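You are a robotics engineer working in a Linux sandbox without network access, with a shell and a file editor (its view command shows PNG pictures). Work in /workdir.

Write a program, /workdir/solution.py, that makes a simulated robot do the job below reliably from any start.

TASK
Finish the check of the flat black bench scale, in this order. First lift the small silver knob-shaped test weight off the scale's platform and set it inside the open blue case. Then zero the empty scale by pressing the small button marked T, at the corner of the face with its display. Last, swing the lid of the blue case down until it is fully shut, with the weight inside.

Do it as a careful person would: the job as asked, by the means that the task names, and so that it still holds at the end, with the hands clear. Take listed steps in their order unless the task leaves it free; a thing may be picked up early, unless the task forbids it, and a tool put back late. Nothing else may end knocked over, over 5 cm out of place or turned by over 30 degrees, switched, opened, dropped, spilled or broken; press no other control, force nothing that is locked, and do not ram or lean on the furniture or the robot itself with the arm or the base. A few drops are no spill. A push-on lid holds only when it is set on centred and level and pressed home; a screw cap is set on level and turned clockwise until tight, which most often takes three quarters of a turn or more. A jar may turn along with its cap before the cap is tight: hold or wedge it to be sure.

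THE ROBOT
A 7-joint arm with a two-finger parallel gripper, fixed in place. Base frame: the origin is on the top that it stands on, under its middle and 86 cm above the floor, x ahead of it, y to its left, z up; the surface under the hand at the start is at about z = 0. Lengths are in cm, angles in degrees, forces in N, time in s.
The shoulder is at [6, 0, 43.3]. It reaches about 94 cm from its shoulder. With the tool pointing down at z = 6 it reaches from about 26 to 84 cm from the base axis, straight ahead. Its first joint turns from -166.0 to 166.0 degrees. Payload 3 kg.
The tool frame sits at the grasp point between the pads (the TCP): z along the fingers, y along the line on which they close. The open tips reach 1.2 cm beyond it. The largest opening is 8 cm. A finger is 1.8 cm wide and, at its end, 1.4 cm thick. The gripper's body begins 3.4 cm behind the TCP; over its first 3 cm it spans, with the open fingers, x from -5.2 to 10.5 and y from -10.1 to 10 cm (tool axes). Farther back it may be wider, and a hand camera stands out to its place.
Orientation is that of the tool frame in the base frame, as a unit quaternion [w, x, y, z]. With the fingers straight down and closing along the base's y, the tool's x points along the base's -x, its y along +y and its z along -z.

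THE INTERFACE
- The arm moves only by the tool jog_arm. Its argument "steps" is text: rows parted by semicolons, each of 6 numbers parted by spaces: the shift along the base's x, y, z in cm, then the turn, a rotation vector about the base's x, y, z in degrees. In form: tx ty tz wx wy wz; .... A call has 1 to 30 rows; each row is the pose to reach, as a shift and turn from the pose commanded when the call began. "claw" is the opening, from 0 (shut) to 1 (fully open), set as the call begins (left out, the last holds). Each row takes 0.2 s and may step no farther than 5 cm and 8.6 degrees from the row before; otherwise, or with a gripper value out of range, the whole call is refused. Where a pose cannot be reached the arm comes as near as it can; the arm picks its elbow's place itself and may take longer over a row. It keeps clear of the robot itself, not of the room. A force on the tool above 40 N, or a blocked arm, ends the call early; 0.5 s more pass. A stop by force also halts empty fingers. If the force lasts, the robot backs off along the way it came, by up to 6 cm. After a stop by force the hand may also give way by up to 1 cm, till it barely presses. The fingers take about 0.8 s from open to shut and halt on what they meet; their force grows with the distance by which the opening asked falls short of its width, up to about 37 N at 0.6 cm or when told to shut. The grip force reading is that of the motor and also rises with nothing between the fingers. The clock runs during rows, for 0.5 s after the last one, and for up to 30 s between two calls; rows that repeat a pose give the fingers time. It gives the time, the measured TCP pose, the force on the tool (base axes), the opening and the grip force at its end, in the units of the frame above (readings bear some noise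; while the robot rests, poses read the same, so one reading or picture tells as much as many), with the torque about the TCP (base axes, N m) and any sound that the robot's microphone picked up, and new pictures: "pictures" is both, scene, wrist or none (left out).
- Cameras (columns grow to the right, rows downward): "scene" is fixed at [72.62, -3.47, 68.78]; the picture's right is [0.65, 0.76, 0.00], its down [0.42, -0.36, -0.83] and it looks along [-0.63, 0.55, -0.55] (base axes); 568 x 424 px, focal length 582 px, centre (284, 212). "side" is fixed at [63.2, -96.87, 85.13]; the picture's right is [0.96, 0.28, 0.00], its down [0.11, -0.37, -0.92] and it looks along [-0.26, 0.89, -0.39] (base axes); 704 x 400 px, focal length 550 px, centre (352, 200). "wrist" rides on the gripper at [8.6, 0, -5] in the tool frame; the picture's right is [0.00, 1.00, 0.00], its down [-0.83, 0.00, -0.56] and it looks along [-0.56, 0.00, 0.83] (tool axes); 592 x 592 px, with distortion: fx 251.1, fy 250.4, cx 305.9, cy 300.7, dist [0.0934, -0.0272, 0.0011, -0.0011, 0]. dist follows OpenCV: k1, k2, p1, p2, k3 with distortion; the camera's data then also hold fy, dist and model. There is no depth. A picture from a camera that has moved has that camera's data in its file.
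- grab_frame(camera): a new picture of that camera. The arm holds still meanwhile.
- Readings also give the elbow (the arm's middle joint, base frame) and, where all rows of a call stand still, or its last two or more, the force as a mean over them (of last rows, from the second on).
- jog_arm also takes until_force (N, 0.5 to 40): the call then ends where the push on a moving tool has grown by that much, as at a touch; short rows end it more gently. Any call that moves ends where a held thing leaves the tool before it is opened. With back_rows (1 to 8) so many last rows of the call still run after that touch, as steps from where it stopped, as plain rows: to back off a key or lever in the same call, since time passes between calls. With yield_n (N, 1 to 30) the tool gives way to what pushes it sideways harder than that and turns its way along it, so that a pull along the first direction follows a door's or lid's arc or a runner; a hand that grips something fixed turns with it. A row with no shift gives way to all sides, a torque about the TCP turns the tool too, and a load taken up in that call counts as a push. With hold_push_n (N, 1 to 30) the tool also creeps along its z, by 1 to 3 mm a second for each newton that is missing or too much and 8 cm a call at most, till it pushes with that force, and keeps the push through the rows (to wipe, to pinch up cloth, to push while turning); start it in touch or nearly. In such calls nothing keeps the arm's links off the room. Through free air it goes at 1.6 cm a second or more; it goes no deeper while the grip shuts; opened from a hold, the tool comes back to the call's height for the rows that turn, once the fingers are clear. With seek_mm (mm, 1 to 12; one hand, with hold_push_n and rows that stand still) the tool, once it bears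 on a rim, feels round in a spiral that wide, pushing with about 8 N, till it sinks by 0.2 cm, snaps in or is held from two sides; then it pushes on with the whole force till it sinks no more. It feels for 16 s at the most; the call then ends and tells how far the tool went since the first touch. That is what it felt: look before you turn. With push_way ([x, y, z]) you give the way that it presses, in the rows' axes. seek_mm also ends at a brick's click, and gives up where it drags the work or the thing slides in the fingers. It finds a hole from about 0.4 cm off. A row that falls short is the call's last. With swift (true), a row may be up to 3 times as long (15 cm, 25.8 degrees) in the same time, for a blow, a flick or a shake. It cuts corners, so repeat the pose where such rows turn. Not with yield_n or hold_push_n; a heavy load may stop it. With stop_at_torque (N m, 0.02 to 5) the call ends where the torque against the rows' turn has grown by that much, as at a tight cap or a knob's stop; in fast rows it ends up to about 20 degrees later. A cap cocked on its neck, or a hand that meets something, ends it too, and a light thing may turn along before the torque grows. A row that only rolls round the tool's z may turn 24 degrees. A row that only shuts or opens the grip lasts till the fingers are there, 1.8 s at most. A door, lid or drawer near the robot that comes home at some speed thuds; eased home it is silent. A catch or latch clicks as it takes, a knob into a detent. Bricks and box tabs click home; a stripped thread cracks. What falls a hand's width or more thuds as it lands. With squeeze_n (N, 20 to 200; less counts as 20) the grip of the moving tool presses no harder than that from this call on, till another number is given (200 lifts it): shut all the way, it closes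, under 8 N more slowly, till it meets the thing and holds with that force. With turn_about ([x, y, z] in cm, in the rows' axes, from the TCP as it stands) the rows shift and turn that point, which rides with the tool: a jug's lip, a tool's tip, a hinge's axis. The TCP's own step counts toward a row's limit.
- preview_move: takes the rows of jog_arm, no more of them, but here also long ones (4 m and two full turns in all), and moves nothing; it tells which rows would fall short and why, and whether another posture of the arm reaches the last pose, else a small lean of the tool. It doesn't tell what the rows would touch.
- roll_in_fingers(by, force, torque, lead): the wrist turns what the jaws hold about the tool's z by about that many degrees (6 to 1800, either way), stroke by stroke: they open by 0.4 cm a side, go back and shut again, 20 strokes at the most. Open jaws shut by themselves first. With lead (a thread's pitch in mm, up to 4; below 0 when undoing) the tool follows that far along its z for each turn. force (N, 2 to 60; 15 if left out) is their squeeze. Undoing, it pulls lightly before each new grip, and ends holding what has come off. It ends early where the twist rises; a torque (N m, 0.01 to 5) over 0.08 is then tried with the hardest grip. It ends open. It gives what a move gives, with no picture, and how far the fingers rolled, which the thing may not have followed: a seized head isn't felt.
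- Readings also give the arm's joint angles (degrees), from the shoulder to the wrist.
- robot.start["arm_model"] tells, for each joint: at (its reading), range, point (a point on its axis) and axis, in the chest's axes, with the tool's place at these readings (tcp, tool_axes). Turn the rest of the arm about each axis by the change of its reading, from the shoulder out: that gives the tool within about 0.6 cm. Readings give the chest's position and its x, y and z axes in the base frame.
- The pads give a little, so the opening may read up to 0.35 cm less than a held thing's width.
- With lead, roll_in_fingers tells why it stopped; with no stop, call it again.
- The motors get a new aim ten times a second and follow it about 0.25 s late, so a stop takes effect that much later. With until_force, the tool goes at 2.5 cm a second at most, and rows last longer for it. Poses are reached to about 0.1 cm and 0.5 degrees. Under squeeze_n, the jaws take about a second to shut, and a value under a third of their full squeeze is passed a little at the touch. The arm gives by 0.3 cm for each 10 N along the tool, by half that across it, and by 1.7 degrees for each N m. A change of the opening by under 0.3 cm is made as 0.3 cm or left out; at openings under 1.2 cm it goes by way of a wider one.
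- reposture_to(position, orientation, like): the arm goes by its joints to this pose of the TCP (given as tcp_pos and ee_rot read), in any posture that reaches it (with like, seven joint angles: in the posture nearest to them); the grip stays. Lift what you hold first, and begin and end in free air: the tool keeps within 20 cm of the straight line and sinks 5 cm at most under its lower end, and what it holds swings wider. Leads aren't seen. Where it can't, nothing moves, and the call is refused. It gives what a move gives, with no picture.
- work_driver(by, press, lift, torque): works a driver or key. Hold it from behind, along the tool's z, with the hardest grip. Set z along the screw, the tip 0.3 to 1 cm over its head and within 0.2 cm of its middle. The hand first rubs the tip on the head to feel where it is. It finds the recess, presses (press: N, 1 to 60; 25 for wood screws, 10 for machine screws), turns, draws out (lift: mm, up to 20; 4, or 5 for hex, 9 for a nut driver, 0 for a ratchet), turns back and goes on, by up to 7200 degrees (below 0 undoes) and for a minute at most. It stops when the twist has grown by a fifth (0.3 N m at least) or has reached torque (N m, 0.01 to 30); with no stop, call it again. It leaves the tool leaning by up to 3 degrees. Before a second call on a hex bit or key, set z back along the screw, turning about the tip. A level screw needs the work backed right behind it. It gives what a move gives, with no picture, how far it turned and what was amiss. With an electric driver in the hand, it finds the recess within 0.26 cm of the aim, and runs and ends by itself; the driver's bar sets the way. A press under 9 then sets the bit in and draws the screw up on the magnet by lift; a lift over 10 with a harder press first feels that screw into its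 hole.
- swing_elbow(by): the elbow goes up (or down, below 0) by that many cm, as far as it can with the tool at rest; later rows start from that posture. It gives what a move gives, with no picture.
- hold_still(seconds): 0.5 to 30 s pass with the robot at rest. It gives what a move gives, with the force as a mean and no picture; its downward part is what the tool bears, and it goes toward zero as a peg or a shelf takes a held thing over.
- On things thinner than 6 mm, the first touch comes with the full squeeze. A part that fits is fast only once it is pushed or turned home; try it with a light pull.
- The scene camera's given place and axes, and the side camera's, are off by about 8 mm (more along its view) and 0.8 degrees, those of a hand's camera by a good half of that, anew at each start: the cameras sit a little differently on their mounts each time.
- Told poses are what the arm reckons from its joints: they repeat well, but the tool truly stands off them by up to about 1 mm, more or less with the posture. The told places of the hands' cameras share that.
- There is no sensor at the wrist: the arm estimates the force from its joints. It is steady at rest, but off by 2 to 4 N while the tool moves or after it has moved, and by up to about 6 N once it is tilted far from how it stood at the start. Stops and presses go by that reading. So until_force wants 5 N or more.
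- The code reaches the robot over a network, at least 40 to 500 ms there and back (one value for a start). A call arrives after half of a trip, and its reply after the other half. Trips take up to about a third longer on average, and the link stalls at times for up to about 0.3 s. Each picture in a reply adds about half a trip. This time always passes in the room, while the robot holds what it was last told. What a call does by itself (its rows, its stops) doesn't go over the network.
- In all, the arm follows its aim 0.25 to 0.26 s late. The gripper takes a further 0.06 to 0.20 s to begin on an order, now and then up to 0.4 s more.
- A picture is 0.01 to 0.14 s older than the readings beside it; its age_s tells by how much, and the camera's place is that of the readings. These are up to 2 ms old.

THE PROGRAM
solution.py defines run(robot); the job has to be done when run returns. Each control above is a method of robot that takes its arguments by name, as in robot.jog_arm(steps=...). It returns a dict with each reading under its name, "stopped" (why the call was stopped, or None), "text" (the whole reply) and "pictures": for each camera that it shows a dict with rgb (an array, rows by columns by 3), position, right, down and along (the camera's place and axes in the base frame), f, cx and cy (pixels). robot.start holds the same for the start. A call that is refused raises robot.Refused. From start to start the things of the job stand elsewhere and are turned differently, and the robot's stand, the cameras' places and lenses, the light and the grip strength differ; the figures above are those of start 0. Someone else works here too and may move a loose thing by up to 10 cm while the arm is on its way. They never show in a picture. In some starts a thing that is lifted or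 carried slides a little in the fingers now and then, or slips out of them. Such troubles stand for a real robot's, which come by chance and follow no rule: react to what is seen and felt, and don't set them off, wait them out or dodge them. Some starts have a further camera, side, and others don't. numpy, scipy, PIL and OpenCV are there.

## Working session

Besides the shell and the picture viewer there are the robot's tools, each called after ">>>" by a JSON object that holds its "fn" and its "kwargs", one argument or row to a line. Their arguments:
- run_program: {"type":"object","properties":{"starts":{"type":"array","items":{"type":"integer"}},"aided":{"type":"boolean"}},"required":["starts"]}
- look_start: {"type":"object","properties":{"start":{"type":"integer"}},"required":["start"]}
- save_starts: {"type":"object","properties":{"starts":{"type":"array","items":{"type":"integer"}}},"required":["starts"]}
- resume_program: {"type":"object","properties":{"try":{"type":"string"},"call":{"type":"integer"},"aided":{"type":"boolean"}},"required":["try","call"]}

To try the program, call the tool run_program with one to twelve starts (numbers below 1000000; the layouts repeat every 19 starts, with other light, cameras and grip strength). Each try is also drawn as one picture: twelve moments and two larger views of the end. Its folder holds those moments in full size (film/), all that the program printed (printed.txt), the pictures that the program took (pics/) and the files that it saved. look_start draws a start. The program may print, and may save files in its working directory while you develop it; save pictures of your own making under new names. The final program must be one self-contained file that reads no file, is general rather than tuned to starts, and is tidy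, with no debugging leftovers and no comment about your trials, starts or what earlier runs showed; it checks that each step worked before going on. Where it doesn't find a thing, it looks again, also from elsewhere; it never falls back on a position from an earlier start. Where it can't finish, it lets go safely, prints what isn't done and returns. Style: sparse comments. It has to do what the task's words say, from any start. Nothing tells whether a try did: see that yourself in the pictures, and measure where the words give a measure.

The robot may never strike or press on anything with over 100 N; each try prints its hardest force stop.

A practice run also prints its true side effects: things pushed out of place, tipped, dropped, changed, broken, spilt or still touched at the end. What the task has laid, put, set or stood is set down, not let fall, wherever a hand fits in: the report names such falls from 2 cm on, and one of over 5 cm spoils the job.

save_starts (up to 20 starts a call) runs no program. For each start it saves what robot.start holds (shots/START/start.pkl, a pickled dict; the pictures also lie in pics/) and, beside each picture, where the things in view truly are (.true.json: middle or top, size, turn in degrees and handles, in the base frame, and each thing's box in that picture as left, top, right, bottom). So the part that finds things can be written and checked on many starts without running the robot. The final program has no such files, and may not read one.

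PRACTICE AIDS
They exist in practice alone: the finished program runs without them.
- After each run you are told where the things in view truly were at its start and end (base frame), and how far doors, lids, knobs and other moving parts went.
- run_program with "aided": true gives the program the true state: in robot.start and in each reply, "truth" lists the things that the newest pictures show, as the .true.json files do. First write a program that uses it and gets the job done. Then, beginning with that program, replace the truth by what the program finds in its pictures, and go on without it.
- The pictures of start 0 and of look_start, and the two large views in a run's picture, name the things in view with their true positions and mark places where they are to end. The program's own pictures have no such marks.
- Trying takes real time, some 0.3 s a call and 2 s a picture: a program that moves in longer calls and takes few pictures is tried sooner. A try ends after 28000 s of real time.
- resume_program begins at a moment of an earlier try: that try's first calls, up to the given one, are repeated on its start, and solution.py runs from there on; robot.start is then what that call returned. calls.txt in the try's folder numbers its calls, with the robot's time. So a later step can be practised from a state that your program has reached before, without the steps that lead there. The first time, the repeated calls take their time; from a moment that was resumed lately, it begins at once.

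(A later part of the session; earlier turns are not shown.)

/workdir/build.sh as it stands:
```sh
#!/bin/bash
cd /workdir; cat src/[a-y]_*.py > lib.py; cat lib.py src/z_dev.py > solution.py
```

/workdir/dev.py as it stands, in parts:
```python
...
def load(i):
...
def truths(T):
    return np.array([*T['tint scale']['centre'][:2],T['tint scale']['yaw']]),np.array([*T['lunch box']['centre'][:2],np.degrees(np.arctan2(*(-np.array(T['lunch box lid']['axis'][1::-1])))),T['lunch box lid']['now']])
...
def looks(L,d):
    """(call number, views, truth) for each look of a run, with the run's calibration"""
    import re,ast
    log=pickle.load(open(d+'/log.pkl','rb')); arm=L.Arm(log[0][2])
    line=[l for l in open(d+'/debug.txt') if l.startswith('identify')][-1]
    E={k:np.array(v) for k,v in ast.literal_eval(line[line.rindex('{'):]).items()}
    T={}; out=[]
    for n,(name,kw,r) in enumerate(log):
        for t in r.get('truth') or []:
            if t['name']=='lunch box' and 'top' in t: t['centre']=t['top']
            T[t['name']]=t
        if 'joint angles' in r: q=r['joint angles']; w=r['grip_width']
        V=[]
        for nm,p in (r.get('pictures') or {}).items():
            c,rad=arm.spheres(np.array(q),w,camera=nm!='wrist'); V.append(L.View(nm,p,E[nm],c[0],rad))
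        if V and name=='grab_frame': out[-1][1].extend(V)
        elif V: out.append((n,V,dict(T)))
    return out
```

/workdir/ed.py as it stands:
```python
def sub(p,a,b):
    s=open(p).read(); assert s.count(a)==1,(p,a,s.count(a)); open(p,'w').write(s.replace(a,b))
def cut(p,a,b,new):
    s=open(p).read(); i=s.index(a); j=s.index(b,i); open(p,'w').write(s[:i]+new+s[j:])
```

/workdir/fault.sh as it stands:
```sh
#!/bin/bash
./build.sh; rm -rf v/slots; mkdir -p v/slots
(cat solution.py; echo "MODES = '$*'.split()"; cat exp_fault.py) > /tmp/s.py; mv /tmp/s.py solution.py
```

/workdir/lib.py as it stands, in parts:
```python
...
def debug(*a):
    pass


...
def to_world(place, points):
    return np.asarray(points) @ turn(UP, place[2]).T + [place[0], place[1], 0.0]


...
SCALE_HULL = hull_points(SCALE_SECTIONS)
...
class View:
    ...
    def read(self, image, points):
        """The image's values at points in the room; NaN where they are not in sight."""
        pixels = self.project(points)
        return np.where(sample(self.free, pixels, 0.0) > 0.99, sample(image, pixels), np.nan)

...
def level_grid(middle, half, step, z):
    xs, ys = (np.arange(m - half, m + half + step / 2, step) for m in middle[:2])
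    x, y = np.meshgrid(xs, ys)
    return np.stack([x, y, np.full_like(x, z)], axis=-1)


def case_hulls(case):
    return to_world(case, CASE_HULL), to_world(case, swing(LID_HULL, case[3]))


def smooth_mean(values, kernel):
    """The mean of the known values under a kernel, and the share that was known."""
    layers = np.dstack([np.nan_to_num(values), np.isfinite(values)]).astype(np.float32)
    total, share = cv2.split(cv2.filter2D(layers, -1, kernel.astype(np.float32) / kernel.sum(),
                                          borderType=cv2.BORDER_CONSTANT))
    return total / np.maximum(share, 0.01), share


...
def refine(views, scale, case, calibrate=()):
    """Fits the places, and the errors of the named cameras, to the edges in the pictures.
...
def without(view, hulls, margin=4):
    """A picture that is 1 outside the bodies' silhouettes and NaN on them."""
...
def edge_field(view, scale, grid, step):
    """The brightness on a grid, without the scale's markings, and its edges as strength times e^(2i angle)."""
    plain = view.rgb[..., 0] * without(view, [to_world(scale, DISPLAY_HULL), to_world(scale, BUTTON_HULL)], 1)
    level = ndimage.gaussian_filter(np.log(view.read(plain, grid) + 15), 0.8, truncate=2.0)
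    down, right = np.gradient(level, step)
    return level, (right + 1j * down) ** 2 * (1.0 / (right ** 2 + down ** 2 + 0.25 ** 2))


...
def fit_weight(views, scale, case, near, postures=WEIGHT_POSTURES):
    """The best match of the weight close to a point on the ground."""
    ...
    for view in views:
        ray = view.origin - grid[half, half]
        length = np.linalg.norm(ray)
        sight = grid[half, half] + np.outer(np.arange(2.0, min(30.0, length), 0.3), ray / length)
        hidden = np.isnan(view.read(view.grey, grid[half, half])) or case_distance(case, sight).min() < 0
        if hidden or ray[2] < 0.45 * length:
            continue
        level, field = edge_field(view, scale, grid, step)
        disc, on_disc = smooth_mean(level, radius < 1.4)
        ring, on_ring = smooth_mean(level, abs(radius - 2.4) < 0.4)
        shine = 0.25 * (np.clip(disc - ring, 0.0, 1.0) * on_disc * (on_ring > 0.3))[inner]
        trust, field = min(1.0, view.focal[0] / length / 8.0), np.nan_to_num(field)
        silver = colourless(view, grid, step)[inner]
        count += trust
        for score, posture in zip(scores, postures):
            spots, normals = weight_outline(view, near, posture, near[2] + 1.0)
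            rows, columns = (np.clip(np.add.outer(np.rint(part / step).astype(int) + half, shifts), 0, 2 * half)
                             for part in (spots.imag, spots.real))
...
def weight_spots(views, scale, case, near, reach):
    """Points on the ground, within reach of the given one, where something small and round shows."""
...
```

```bash
cd /workdir && cat > rep2.py <<'E'
"""One line per run: lowest scores and anything unusual."""
import sys,re
for d in sys.argv[1:]:
    L=open(d+'/debug.txt').read().splitlines()
    f=lambda k:min([max(eval(l[l.rindex('['):])) for l in L if l.startswith(k+' ')],default=0)
    w=['/'.join(re.findall(r'\((-?0\.\d+|1\.\d+),',l)[:2]) for l in L if l.startswith('weight')]
    g=lambda k:[l.split()[-2 if k=='pressed' else -1] for l in L if l.startswith(k)]
    print(d[5:],'case',f('case'),'scale',f('scale'),'w',*w,'| grip',*g('width'),'down',*g('set down'),'press',*g('pressed'))
    for l in L:
        if re.match('SURPRISE|Trace',l): print('    ',l[:120])
        elif l.startswith('  #') and ('thud' in l or 'reach' in l or 'stopped' in l and 'click' not in l and not re.search('until_force=(6|20)',l)): print('    ',l[:170])
E
python rep2.py runs/024_* runs/025_*
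```

```text
024_start1 case 0.63 scale 0.86 w 0.81/0.22 0.69/0.2 0.6/0.17 0.6/0.18 | grip 1.30 down -0.03 press -0.19 -0.05
024_start120 case 0.61 scale 0.8 w 0.96/0.22 0.61/0.24 0.65/0.18 0.72/0.22 | grip 1.29 down 0.01 press -0.17 -0.04
024_start127 case 0.74 scale 0.9 w 0.71/0.24 0.47/0.19 0.54/0.23 0.49/0.21 | grip 1.25 down 0.05 press -0.16 -0.02
025_start140 case 0.73 scale 0.9 w 0.63/0.23 0.58/0.15 0.57/0.19 0.56/0.2 | grip 1.16 down 0.32 press -0.15 0.01
025_start141 case 0.69 scale 0.86 w 0.79/0.22 0.66/0.17 0.53/0.22 0.55/0.22 | grip 1.32 down 0.05 press -0.23 -0.03
025_start142 case 0.7 scale 0.9 w 0.66/0.22 0.65/0.21 0.54/0.21 0.54/0.21 | grip 1.30 down -0.03 press -0.21 -0.06
025_start143 case 0.74 scale 0.91 w 0.81/0.2 0.63/0.17 0.58/0.21 0.56/0.21 | grip 1.30 down -0.03 press -0.21 -0.03
025_start144 case 0.56 scale 0.86 w 0.85/0.21 0.64/0.25 0.55/0.28 0.65/0.2 | grip 1.17 down 0.38 press -0.11 -0.06
025_start145 case 0.7 scale 0.87 w 0.9/0.2 0.68/0.2 0.62/0.18 0.58/0.15 | grip 1.30 down 0.04 press -0.17 -0.02
025_start146 case 0.73 scale 0.84 w 0.73/0.23 0.51/0.2 0.57/0.24 0.64/0.21 | grip 1.24 down 0.00 press -0.19 -0.05
025_start147 case 0.66 scale 0.89 w 0.91/0.18 0.64/0.18 0.65/0.18 0.66/0.19 | grip 1.30 down 0.03 press -0.16 -0.03
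025_start148 case 0.68 scale 0.88 w 0.92/0.23 0.71/0.21 0.58/0.17 0.6/0.2 | grip 1.29 down -0.01 press -0.23 -0.06
025_start149 case 0.64 scale 0.86 w 0.85/0.24 0.68/0.2 0.59/0.18 0.6/0.2 | grip 1.30 down -0.06 press -0.20 -0.03
025_start150 case 0.69 scale 0.85 w 0.76/0.21 0.59/0.19 0.49/0.26 0.47/0.27 | grip 1.29 down -0.02 press -0.21 -0.08
025_start151 case 0.62 scale 0.85 w 0.92/0.23 0.7/0.23 0.73/0.25 0.71/0.24 | grip 1.29 down -0.01 press -0.18 -0.06
```

```bash
cd /workdir && cat > ends.py <<'E'
"""Per run: the hand camera's last look at the weight in the open case, and the last scene picture."""
import sys,glob,json,cv2,numpy as np
ims=[]
for d in sys.argv[2:]:
    W=sorted(glob.glob(d+'/pics/*_wrist.png')); S=sorted(glob.glob(d+'/pics/*_scene.png'))
    a=cv2.imread(W[9])[150:470,140:460]; b=cv2.imread(S[-1])[40:424,60:568]
    im=np.hstack([cv2.resize(a,(190,190),interpolation=cv2.INTER_AREA),cv2.resize(b,(250,190),interpolation=cv2.INTER_AREA)])
    im=np.uint8(255*(im/255.)**0.75); cv2.putText(im,d.split('_')[-1],(3,14),0,0.45,(0,255,255),1); ims.append(im)
while len(ims)%3: ims.append(ims[0]*0)
cv2.imwrite(sys.argv[1],np.vstack([np.hstack(ims[k:k+3]) for k in range(0,len(ims),3)]))
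E
python ends.py v/t.png runs/025_*
```

```text
(no output)
```

View /workdir/v/t.png

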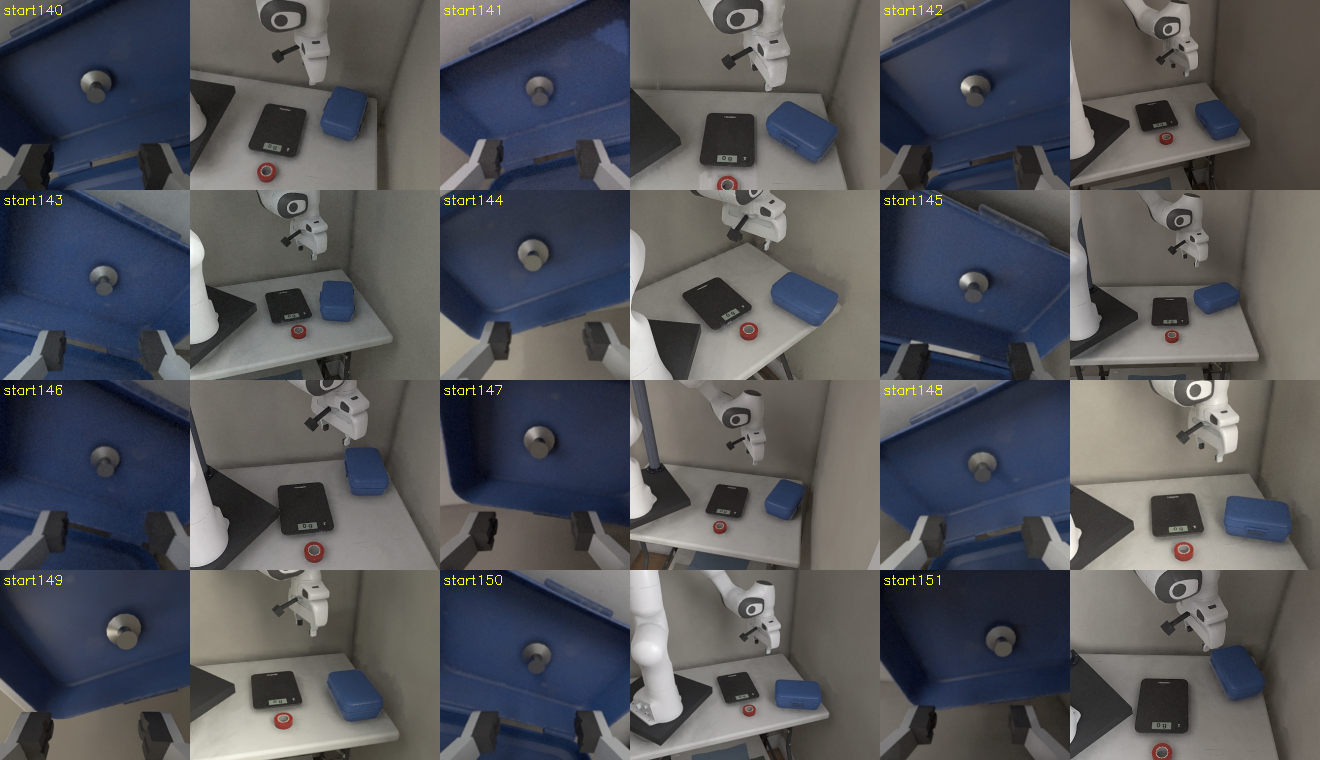

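```bash
cd /workdir && ./fault.sh drop_edge drop_edge moved_weight moved_scale drop_scale drop_table miss_grip moved_case && python -c "import ast;ast.parse(open('solution.py').read())"
```

```text
(no output)
```

>>> {"fn": "run_program", "kwargs": {
  "starts": [98,155,152,153,154,156,157,158],
  "aided": true
}}

```text
start 98: the program ran to its end; ended at 195 s after 85 calls; force stops 0; side effects: none; picture: runs/026_start98/film.png
truly, at the start (base frame, cm): cabinet knob middle [22.2, 40.3, 3.2], turned -44.0 degrees; lunch box top [37.7, 55.1, 0.4], turned 115.0 degrees; tint scale tare button middle [25.4, 38.0, 1.9], slid to -0.0 (shut 0.0, open 0.2); lunch box lid middle [27.6, 50.3, 11.0], turned to 105.0 degrees (shut 0.0, open 105.0); tint scale middle [15.4, 40.2, 0.9], turned 45.0 degrees
truly, at the end (base frame, cm): tint scale tare button middle [25.4, 38.0, 1.9], slid to -0.0 (shut 0.0, open 0.2); lunch box lid middle [38.0, 55.3, 6.7], turned to -0.0 degrees (shut 0.0, open 105.0); tint scale middle [15.4, 40.2, 0.9], turned 45.0 degrees; lunch box middle [37.7, 55.2, 2.2], turned 115.0 degrees; electrical tape roll middle [28.3, 28.3, 1.0], turned -135.0 degrees
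truly, parts that move: tint scale tare button slides from 0 (shut) to 2 (open) mm: -0 at the start, -0 to 1.6 on the way, -0 at the end; lunch box lid turns from 0 (shut) to 105 (open) degrees: 105 at the start, -0 to 105 on the way, -0 at the end
mode miss_grip

start 155: the program ran to its end; ended at 264 s after 122 calls; force stops 0; side effects: none; picture: runs/026_start155/film.png
truly, at the start (base frame, cm): cabinet knob middle [22.2, 40.3, 3.2], turned -44.0 degrees; lunch box top [37.7, 55.1, 0.4], turned 115.0 degrees; tint scale tare button middle [25.4, 38.0, 1.9], slid to -0.0 (shut 0.0, open 0.2); lunch box lid middle [27.6, 50.3, 11.0], turned to 105.0 degrees (shut 0.0, open 105.0); electrical tape roll middle [28.3, 28.3, 1.0], turned -135.0 degrees; tint scale middle [15.4, 40.2, 0.9], turned 45.0 degrees; lunch box middle [37.7, 55.1, 2.2], turned 115.0 degrees
truly, at the end (base frame, cm): tint scale tare button middle [25.4, 38.0, 1.9], slid to -0.0 (shut 0.0, open 0.2); lunch box lid middle [37.9, 55.3, 6.7], turned to -0.0 degrees (shut 0.0, open 105.0); tint scale middle [15.4, 40.2, 0.9], turned 45.0 degrees; lunch box middle [37.7, 55.1, 2.2], turned 115.0 degrees; electrical tape roll middle [28.3, 28.3, 1.0], turned -135.0 degrees
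truly, parts that move: tint scale tare button slides from 0 (shut) to 2 (open) mm: -0 at the start, -0 to 1.7 on the way, -0 at the end; lunch box lid turns from 0 (shut) to 105 (open) degrees: 105 at the start, -0 to 105 on the way, -0 at the end
mode drop_edge

start 152: the program ran to its end; ended at 394 s after 148 calls; force stops 0; side effects: none; picture: runs/026_start152/film.png
truly, at the start (base frame, cm): cabinet knob middle [7.8, 45.7, 3.2], turned 87.0 degrees; lunch box top [33.4, 58.3, 0.4], turned 97.0 degrees; tint scale tare button middle [25.4, 38.0, 1.9], slid to -0.0 (shut 0.0, open 0.2); lunch box lid middle [22.3, 56.9, 11.0], turned to 105.0 degrees (shut 0.0, open 105.0); electrical tape roll middle [28.3, 28.3, 1.0], turned -135.0 degrees; tint scale middle [15.4, 40.2, 0.9], turned 45.0 degrees
truly, at the end (base frame, cm): cabinet knob middle [28.4, 44.4, 1.2], turned -84.0 degrees; lunch box top [33.4, 58.3, 0.4], turned 97.0 degrees; tint scale tare button middle [25.4, 38.0, 1.9], slid to -0.0 (shut 0.0, open 0.2); lunch box lid middle [22.3, 56.9, 11.0], turned to 105.0 degrees (shut 0.0, open 105.0); tint scale middle [15.4, 40.2, 0.9], turned 45.0 degrees; lunch box middle [33.4, 58.3, 2.2], turned 97.0 degrees; electrical tape roll middle [28.3, 28.3, 1.0], turned -135.0 degrees
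truly, parts that move: tint scale tare button slides from 0 (shut) to 2 (open) mm: -0 at the start, -0 to -0 on the way, -0 at the end; lunch box lid turns from 0 (shut) to 105 (open) degrees: 105 at the start, 105 to 105 on the way, 105 at the end
mode drop_table
Not done (the hand has no room at the weight): set the weight in the case, zero the scale, shut the lid

start 153: the program ran to its end; ended at 183 s after 85 calls; force stops 0; side effects: none; picture: runs/026_start153/film.png
truly, at the start (base frame, cm): cabinet knob middle [9.6, 37.3, 3.2], turned 162.0 degrees; lunch box top [31.0, 52.9, 0.4], turned -48.0 degrees; tint scale tare button middle [28.9, 34.5, 1.9], slid to -0.0 (shut 0.0, open 0.2); lunch box lid middle [39.3, 60.4, 11.0], turned to 105.0 degrees (shut 0.0, open 105.0); tint scale middle [19.0, 36.7, 0.9], turned 45.0 degrees
truly, at the end (base frame, cm): tint scale tare button middle [28.9, 34.5, 1.9], slid to -0.0 (shut 0.0, open 0.2); lunch box lid middle [30.2, 52.4, 6.7], turned to -0.0 degrees (shut 0.0, open 105.0); tint scale middle [19.0, 36.7, 0.9], turned 45.0 degrees; lunch box middle [30.4, 52.6, 2.2], turned -49.0 degrees; electrical tape roll middle [31.8, 24.8, 1.0], turned -135.0 degrees
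truly, parts that move: tint scale tare button slides from 0 (shut) to 2 (open) mm: -0 at the start, -0 to 1.6 on the way, -0 at the end; lunch box lid turns from 0 (shut) to 105 (open) degrees: 105 at the start, -0 to 105 on the way, -0 at the end
mode moved_scale

start 154: the program ran to its end; ended at 149 s after 65 calls; force stops 0; side effects: none; picture: runs/026_start154/film.png
truly, at the start (base frame, cm): cabinet knob middle [19.8, 31.4, 3.2], turned -51.0 degrees; lunch box top [39.5, 47.9, 0.4], turned 47.0 degrees; tint scale tare button middle [25.4, 30.9, 1.9], slid to -0.0 (shut 0.0, open 0.2); lunch box lid middle [31.4, 55.6, 11.0], turned to 105.0 degrees (shut 0.0, open 105.0); electrical tape roll middle [28.3, 21.2, 1.0], turned -135.0 degrees
truly, at the end (base frame, cm): tint scale tare button middle [25.4, 30.9, 1.9], slid to -0.0 (shut 0.0, open 0.2); lunch box lid middle [39.8, 47.7, 6.7], turned to -0.0 degrees (shut 0.0, open 105.0); tint scale middle [15.4, 33.1, 0.9], turned 45.0 degrees; lunch box middle [39.6, 47.9, 2.2], turned 47.0 degrees; electrical tape roll middle [28.3, 21.2, 1.0], turned -135.0 degrees
truly, parts that move: tint scale tare button slides from 0 (shut) to 2 (open) mm: -0 at the start, -0 to 1.6 on the way, -0 at the end; lunch box lid turns from 0 (shut) to 105 (open) degrees: 105 at the start, -0 to 105 on the way, -0 at the end
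mode drop_scale

start 156: the program ran to its end; ended at 254 s after 128 calls; force stops 0; side effects: none; picture: runs/026_start156/film.png
truly, at the start (base frame, cm): cabinet knob middle [20.4, 44.9, 3.2], turned 10.0 degrees; lunch box top [28.4, 62.9, 0.4], turned -107.0 degrees; tint scale tare button middle [25.4, 38.0, 1.9], slid to -0.0 (shut 0.0, open 0.2); lunch box lid middle [39.1, 59.7, 11.0], turned to 105.0 degrees (shut 0.0, open 105.0); tint scale middle [15.4, 40.2, 0.9], turned 45.0 degrees; electrical tape roll middle [28.3, 28.3, 1.0], turned -135.0 degrees
truly, at the end (base frame, cm): cabinet knob middle [24.1, 49.6, 1.2], turned -63.0 degrees; lunch box top [28.4, 62.9, 0.4], turned -107.0 degrees; tint scale tare button middle [25.4, 38.0, 1.9], slid to -0.0 (shut 0.0, open 0.2); lunch box lid middle [39.1, 59.7, 11.0], turned to 105.0 degrees (shut 0.0, open 105.0); tint scale middle [15.4, 40.2, 0.9], turned 45.0 degrees; lunch box middle [28.4, 62.9, 2.2], turned -107.0 degrees; electrical tape roll middle [28.3, 28.3, 1.0], turned -135.0 degrees
truly, parts that move: tint scale tare button slides from 0 (shut) to 2 (open) mm: -0 at the start, -0 to -0 on the way, -0 at the end; lunch box lid turns from 0 (shut) to 105 (open) degrees: 105 at the start, 105 to 105 on the way, 105 at the end
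mode drop_edge
Not done (the weight was not found): set the weight in the case, zero the scale, shut the lid

start 157: the program ran to its end; ended at 172 s after 68 calls; force stops 0; side effects: none; picture: runs/026_start157/film.png
truly, at the start (base frame, cm): cabinet knob middle [23.3, 33.5, 3.2], turned 131.0 degrees; lunch box top [35.7, 53.1, 0.4], turned 176.0 degrees; tint scale tare button middle [28.9, 34.5, 1.9], slid to -0.0 (shut 0.0, open 0.2); lunch box lid middle [34.8, 42.0, 11.0], turned to 105.0 degrees (shut 0.0, open 105.0); electrical tape roll middle [31.8, 24.8, 1.0], turned -135.0 degrees; tint scale middle [19.0, 36.7, 0.9], turned 45.0 degrees; lunch box middle [35.7, 53.1, 2.2], turned 176.0 degrees
truly, at the end (base frame, cm): tint scale tare button middle [28.9, 34.5, 1.9], slid to -0.0 (shut 0.0, open 0.2); lunch box lid middle [35.7, 53.4, 6.7], turned to -0.0 degrees (shut 0.0, open 105.0); tint scale middle [19.0, 36.7, 0.9], turned 45.0 degrees; lunch box middle [35.7, 53.2, 2.2], turned 175.0 degrees; electrical tape roll middle [31.8, 24.8, 1.0], turned -135.0 degrees
truly, parts that move: tint scale tare button slides from 0 (shut) to 2 (open) mm: -0 at the start, -0 to 1.7 on the way, -0 at the end; lunch box lid turns from 0 (shut) to 105 (open) degrees: 105 at the start, -0 to 105 on the way, -0 at the end
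mode moved_case

start 158: the program ran to its end; ended at 184 s after 79 calls; force stops 0; side effects: none; picture: runs/026_start158/film.png
truly, at the start (base frame, cm): cabinet knob middle [14.4, 36.5, 3.2], turned 53.0 degrees; lunch box top [39.4, 53.1, 0.4], turned 135.0 degrees; tint scale tare button middle [25.4, 38.0, 1.9], slid to -0.0 (shut 0.0, open 0.2); lunch box lid middle [31.5, 45.2, 11.0], turned to 105.0 degrees (shut 0.0, open 105.0); tint scale middle [15.4, 40.2, 0.9], turned 45.0 degrees; lunch box middle [39.4, 53.1, 2.2], turned 135.0 degrees
truly, at the end (base frame, cm): tint scale tare button middle [25.4, 38.0, 1.9], slid to -0.0 (shut 0.0, open 0.2); lunch box lid middle [39.6, 53.3, 6.7], turned to -0.0 degrees (shut 0.0, open 105.0); tint scale middle [15.4, 40.2, 0.9], turned 45.0 degrees; lunch box middle [39.4, 53.1, 2.2], turned 135.0 degrees; electrical tape roll middle [28.3, 28.3, 1.0], turned -135.0 degrees
truly, parts that move: tint scale tare button slides from 0 (shut) to 2 (open) mm: -0 at the start, -0 to 1.6 on the way, -0 at the end; lunch box lid turns from 0 (shut) to 105 (open) degrees: 105 at the start, -0 to 105 on the way, -0 at the end
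mode moved_weight
```

```bash
cd /workdir && ./build.sh; python rep2.py runs/026_* | cut -c1-200; grep -h 'TRUE cabinet\|HOOK' runs/026_start98/debug.txt | cut -c1-100
```

```text
026_start152 case 0.34 scale 0.84 w 0.62/0.2 0.43/0.19 0.29/0.25 0.24/0.18 0.29/0.22 0.28/0.23 0.29/0.23 0.23/0.2 0.22/0.22 0.26/0.2 0.27/0.23 0.27/0.24 0.24/0.21 0.31/0.23 | grip 1.15 down press
     SURPRISE the weight did not arrive over the case
     SURPRISE the weight was not where it had been
     SURPRISE the weight was not where it had been
     SURPRISE the weight was not where it had been
     SURPRISE the weight was not found
     SURPRISE the hand has no room at the weight
     SURPRISE the hand has no room at the weight
     SURPRISE the hand has no room at the weight
     SURPRISE the weight was not found
     SURPRISE the hand has no room at the weight
026_start153 case 0.61 scale 0.9 w 0.96/0.22 0.68/0.17 0.94/0.23 0.66/0.2 0.59/0.23 0.57/0.2 | grip 1.31 down 0.04 press -0.20 0.00
     SURPRISE the weight was not where it had been
026_start154 case 0.7 scale 0.87 w 0.85/0.23 0.73/0.28 0.58/0.18 0.59/0.23 | grip 1.31 down 1.25 press -0.20 -0.07
026_start155 case 0.61 scale 0.78 w 0.86/0.22 0.59/0.25 0.41/0.34 0.32/0.2 0.24/0.15 0.28/0.23 0.24/0.16 0.31/0.25 | grip 1.28 3.14 down -0.02 press -0.11 -0.02
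     SURPRISE the weight did not arrive over the case
     SURPRISE the weight was not where it had been
     SURPRISE the weight was not where it had been
026_start156 case 0.7 scale 0.89 w 0.72/0.2 0.5/0.16 0.24/0.2 0.21/0.2 0.23/0.2 0.24/0.22 0.21/0.2 0.24/0.2 0.21/0.2 0.22/0.22 0.23/0.21 | grip 1.17 down press
     SURPRISE the weight did not arrive over the case
     SURPRISE the weight was not found
     SURPRISE the weight was not found
     SURPRISE the weight was not found
     SURPRISE the weight was not found
     SURPRISE the weight was not found
     SURPRISE the weight was not found
     SURPRISE the weight was not found
     SURPRISE the weight was not found
     SURPRISE the weight was not found
026_start157 case 0.6 scale 0.86 w 0.86/0.21 0.69/0.24 0.68/0.17 0.65/0.18 0.65/0.21 | grip 1.16 down 0.01 press -0.08 -0.03
026_start158 case 0.64 scale 0.78 w 0.96/0.23 0.69/0.25 0.95/0.24 0.66/0.27 0.69/0.2 0.56/0.19 | grip 1.29 down 0.04 press -0.22 -0.06
     SURPRISE the weight was not where it had been
026_start98 case 0.55 scale 0.9 w 0.92/0.24 0.66/0.23 0.93/0.26 0.66/0.25 0.63/0.16 0.63/0.16 | grip 0.00 1.15 down 0.12 press -0.10 0.00
     SURPRISE the weight was not gripped
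      TRUE cabinet knob ([22.2, 40.3, 3.2], None, 0, -44.0)
HOOK mode miss_grip
      TRUE cabinet knob ([22.3, 40.4, 3.2], None, 0, -62.0)
      TRUE cabinet knob ([22.3, 40.4, 4.3], None, 1, -63.0)
      TRUE cabinet knob ([37.8, 36.1, 4.4], None, 0, -25.0)
      TRUE cabinet knob ([39.0, 52.1, 4.3], None, 1, 71.0)
      TRUE cabinet knob ([38.9, 52.2, 3.0], None, 1, 71.0)
      TRUE cabinet knob ([39.0, 52.1, 1.8], None, 0, 71.0)
      TRUE cabinet knob ([39.0, 52.2, 1.8], None, 0, 71.0)
```

```bash
cd /workdir && export OMP_NUM_THREADS=1 OPENBLAS_NUM_THREADS=1 && cat > t_lieset.py <<'E'
"""Collects surveys and hovers with the weight off its first place."""
from dev import *; import lib as L, sys, re
out=[]
for d in sys.argv[1:]:
    K=looks(L,d); log=pickle.load(open(d+'/log.pkl','rb')); hi=[log[n][2]['tcp_pos'][2]>25 for n,_,_ in K]; i=4; got=0
    while i<len(K)-3 and got<2:
        T=K[i+2][2]
        if hi[i] and hi[i+1] and hi[i+2] and T['cabinet knob']['tilt']>50 and T['lunch box lid']['now']>100:
            V=sum([V for _,V,_ in K[i:i+3]],[]); ts,tc=truths(T); ts,tc,_=L.refine(V,ts,tc); c=np.array(T['cabinet knob']['centre'])
            near=np.linalg.norm(np.array(log[K[i+3][0]][2]['tcp_pos'][:2])-c[:2])<3 and not hi[i+3]
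            out.append((d[5:],[K[k][0] for k in range(i,i+3)],K[i+3][0] if near else None,ts,tc,c)); i+=3; got+=1
        else: i+=1
pickle.dump(out,open('v/lie.pkl','wb'))
rows=[]
for name,sv,hv,ts,tc,c in out:
    print(name,sv,hv,c)
    if any(name==r[0] for r in rows): continue
    K={n:V for n,V,_ in looks(L,'runs/'+name)}; ims=[]
    for v in [K[n][[x.name for x in K[n]].index('wrist')] for n in sv]+[x for x in K[sv[-1]] if x.name!='wrist']+([x for x in K[hv] if x.name=='wrist'] if hv else []):
        g=L.level_grid(c,5.0,0.07,c[2]); im=np.dstack([np.nan_to_num(v.read(v.rgb[...,k],g)) for k in (2,1,0)])[::-1]; ims.append(np.uint8(np.clip(im*1.2,0,255)))
    ims+=[ims[0]*0]*(6-len(ims)); r=np.hstack(ims).copy(); cv2.putText(r,name,(2,12),0,.4,(0,255,255)); rows.append((name,r))
cv2.imwrite('v/t.png',np.vstack([r for _,r in rows]))
E
python t_lieset.py runs/011_start60 runs/011_start61 runs/019_start97 runs/019_start98 runs/026_start152 runs/026_start155 runs/026_start156
```

```text
011_start60 [34, 36, 38] 41 [30.8 33.3  1.2]
011_start60 [49, 51, 53] 56 [30.8 33.3  1.2]
011_start61 [32, 34, 36] 39 [21.  49.6  1.2]
011_start61 [45, 47, 49] 52 [21.  49.6  1.2]
019_start97 [32, 34, 36] 39 [27.  39.9  1.2]
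019_start98 [35, 37, 39] 42 [29.3 32.8  1.2]
019_start98 [51, 53, 55] 58 [29.3 32.8  1.2]
026_start152 [36, 38, 40] 44 [28.4 44.4  1.2]
026_start152 [53, 55, 57] 61 [28.4 44.4  1.2]
026_start155 [36, 38, 40] 43 [30.5 34.2  1.2]
026_start155 [69, 71, 73] None [40.  52.7  1.6]
026_start156 [34, 36, 38] None [24.1 49.6  1.2]
026_start156 [45, 47, 49] None [24.1 49.6  1.2]
```

View /workdir/v/t.png

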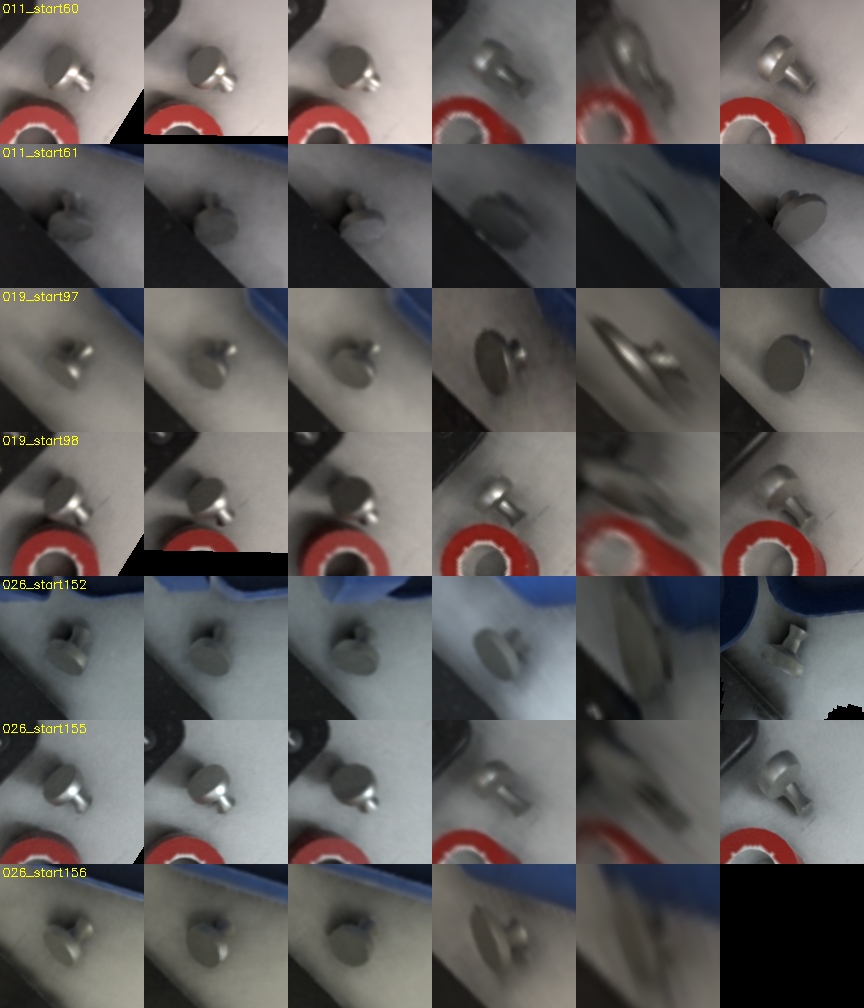

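```bash
cd /workdir && export OMP_NUM_THREADS=1 OPENBLAS_NUM_THREADS=1 && cat > t_var.py <<'E'
from dev import *; import sys, re, types
SRC=open('lib.py').read()
def variant(tag):
    s=SRC
    def sub(a,b):
        nonlocal s; assert s.count(a)==1,a; s=s.replace(a,b)
    if 'm' in tag:
        sub('''    level = ndimage.gaussian_filter(np.log(view.read(plain, grid) + 15), 0.8, truncate=2.0)
''','''    slab = [to_world(scale, SCALE_HULL)]
    clear = np.isnan(without(view, slab, 0))
    plain[ndimage.maximum_filter(clear, 5) & ~ndimage.minimum_filter(clear, 5)] = np.nan
    level = ndimage.gaussian_filter(np.log(view.read(plain, grid) + 15), 0.8, truncate=2.0)
''')
    if 's' in tag: sub('0.25 ** 2))','0.16 ** 2))')
    if 'd' in tag:
        sub('''        disc, on_disc = smooth_mean(level, radius < 1.4)
''','''        if near[2] == 0:
            level = -2 * level * view.read(without(view, [to_world(scale, SCALE_HULL), *case_hulls(case)], 2), grid)
        disc, on_disc = smooth_mean(level, radius < 1.4)
''')
    m=types.ModuleType('m'); exec(s,m.__dict__); return m
sets=pickle.load(open('v/lie.pkl','rb'))
for tag in sys.argv[1:]:
    L=variant(tag); res={'S':[],'H':[]}; last=None
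    for name,sv,hv,ts,tc,c in sets:
        if name!=last: K={n:V for n,V,_ in looks(L,'runs/'+name)}
        elif c[2]<1.5: continue
        last=name
        for kind,V,reach in (('S',sum([K[n] for n in sv],[]),25.),('H',K.get(hv),13.)):
            if V is None: continue
            F=[L.fit_weight(V,ts,tc,p) for p in L.weight_spots(V,ts,tc,c,reach)]
            t=max([f for f in F if np.linalg.norm((f.foot-c)[:2])<2],key=lambda f:f.score,default=None); f=max([f for f in F if np.linalg.norm((f.foot-c)[:2])>3],key=lambda f:f.score)
            res[kind].append('%02.0f%s/%02.0f%s'%(100*t.score if t else 0,'' if t is None else '!'*(t.tilt==0),100*f.score,{0:'b',1.8:'s',.4:'c'}[round(f.foot[2],1)]))
    print(tag,'S',*res['S'],'\n'+' '*len(tag),'H',*res['H'],flush=True)
E
(python t_var.py - m ms > v/a.txt 2>&1 & python t_var.py d md mds > v/b.txt 2>&1; wait); cat v/a.txt v/b.txt | cut -c1-200
```

```text
- S 35/20b 40/20s 37/22s 30/23s 44/20s 41/22s 28/20b 24/21s 
  H 32/14s 12!/33s 28!/17s 30/20b 00!/24s 28!/28s
m S 35/20b 25/15b 37/22b 29/19b 44/20c 41/19b 28/20b 24/20b 
  H 30/10c 17/33s 28!/18c 30/16c 18!/18c 33/17b
ms S 39/20b 27/21b 43/23b 30!/18s 48/22b 44/23b 30/23b 27/23b 
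   H 33/16b 19/36s 27/19s 35/19c 33!/22c 37/22b
d S 45/27b 45/27b 48/26b 37/23s 53/24b 51/31b 28/28b 34/23b 
  H 36/14s 27/33s 40!/17s 39/20b 00!/26b 35!/28s
md S 44/27b 31!/23b 48/26b 35!/34b 53/24b 52/31b 28/28b 34/23b 
   H 37/11b 27/33s 40!/18c 39/18b 27!/26b 43/17b
mds S 48/28b 32!/28b 53/28b 39!/24b 57/25b 55/33b 30/31b 38/24b 
    H 42/14b 29/36s 36/19s 44/22b 48!/28b 47/20b
```

```bash
cd /workdir && export OMP_NUM_THREADS=1 OPENBLAS_NUM_THREADS=1 && python - <<'E'
from ed import *
sub('t_var.py',"    m=types.ModuleType","""    if 'e' in tag:
        sub('''        shine = 0.25 * (np.clip(disc - ring, 0.0, 1.0)''','''        if near[2] == 0:
            ring = ring + K * np.sqrt(np.maximum(smooth_mean(level ** 2, abs(radius - 2.4) < 0.4)[0] - ring ** 2, 0))
        shine = 0.25 * (np.clip(disc - ring, 0.0, 1.0)'''.replace('K',tag[-2:] if tag[-2]=='.' else '1.0'))
    if 'x' in tag: sub('level = -2 * level','level = -4 * level')
    m=types.ModuleType""")
sub('t_var.py',"            F=[L.fit","""            if kind=='H':
                h=L.fit_weight(V,ts,tc,t.foot,[t[2:]]); res['H'].append('%.0f(%.1f)'%(100*h.score,np.linalg.norm((h.foot-c)[:2]))); continue
            F=[L.fit""")
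E
(python t_var.py - d de.5 > v/a.txt 2>&1 & python t_var.py de dxe dxe.5 > v/b.txt 2>&1; wait); cat v/a.txt v/b.txt | cut -c1-200
```

```text
- S 35/20b 40/20s 37/22s 30/23s 44/20s 41/22s 28/20b 24/21s 
  H 31(0.9) 40(0.7) 45(1.1) 25(0.8) 18(0.9) 24(1.0)
d S 45/27b 45/27b 48/26b 37/23s 53/24b 51/31b 28/28b 34/23b 
  H 32(0.9) 36(0.7) 56(1.0) 29(0.8) 21(0.9) 28(1.0)
de.5 S 42/27b 40/23b 44/24b 32/23s 48/23b 47/27b 28/23b 32/21s 
     H 31(0.9) 36(0.7) 52(1.0) 26(0.8) 18(0.9) 25(1.0)
de S 39/27b 39/21b 41/22s 30/23s 46/22b 43/23b 28/21b 30/21s 
   H 31(0.9) 36(0.7) 48(1.1) 25(0.8) 18(0.9) 24(1.0)
dxe S 42/27b 40/25b 44!/26b 31/23s 47/23b 46/27b 28/21b 35/21s 
    H 31(0.9) 36(0.7) 47(0.5) 25(0.8) 19(0.6) 24(1.0)
dxe.5 S 47/27b 43/26b 52/29b 37/23s 51/25b 51/30b 28/26b 36/23b 
      H 32(0.9) 36(0.7) 59(1.0) 21(0.1) 22(0.3) 27(0.5)
```

```bash
cd /workdir && ls && wc -l src/*.py && cat final.sh build.sh fault.sh
```

```text
build.sh
dev.py
ed.py
ends.py
exp_back.py
exp_drop.py
exp_fault.py
exp_head.py
exp_sweep.py
fault.sh
final.sh
kin0.py
lib.py
mont.py
pics
rep.py
rep2.py
runs
shots
solution.py
src
src_v1
src_v2
src_v3
start0
summ.py
t_bl.py
t_btn.py
t_draw.py
t_first.py
t_fit.py
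t_id.py
t_id2.py
t_id3.py
t_lie.py
t_lieset.py
t_ov.py
t_pics.py
t_plan.py
t_post.py
t_r2.py
t_rand.py
t_refit.py
t_route0.py
t_shape.py
t_start.py
t_steady.py
t_tr.py
t_var.py
t_w.py
t_wall.py
t_wshape.py
t_wv.py
tile.py
v
  120 src/a_base.py
  119 src/b_arm.py
  109 src/c_view.py
  366 src/d_find.py
  312 src/e_plan.py
  342 src/f_job.py
   49 src/z_dev.py
 1417 total
#!/bin/bash
cd /workdir; ./build.sh
python - <<'P'
import re
s=open('lib.py').read()
s=s.replace('def debug(*a):\n    pass\n\n\n','')
s=re.sub(r'^\s*debug\(.*\)\n','',s,flags=re.M)
assert 'debug' not in s
open('solution.py','w').write(s)
P
#!/bin/bash
cd /workdir; cat src/[a-y]_*.py > lib.py; cat lib.py src/z_dev.py > solution.py
#!/bin/bash
./build.sh; rm -rf v/slots; mkdir -p v/slots
(cat solution.py; echo "MODES = '$*'.split()"; cat exp_fault.py) > /tmp/s.py; mv /tmp/s.py solution.py
```

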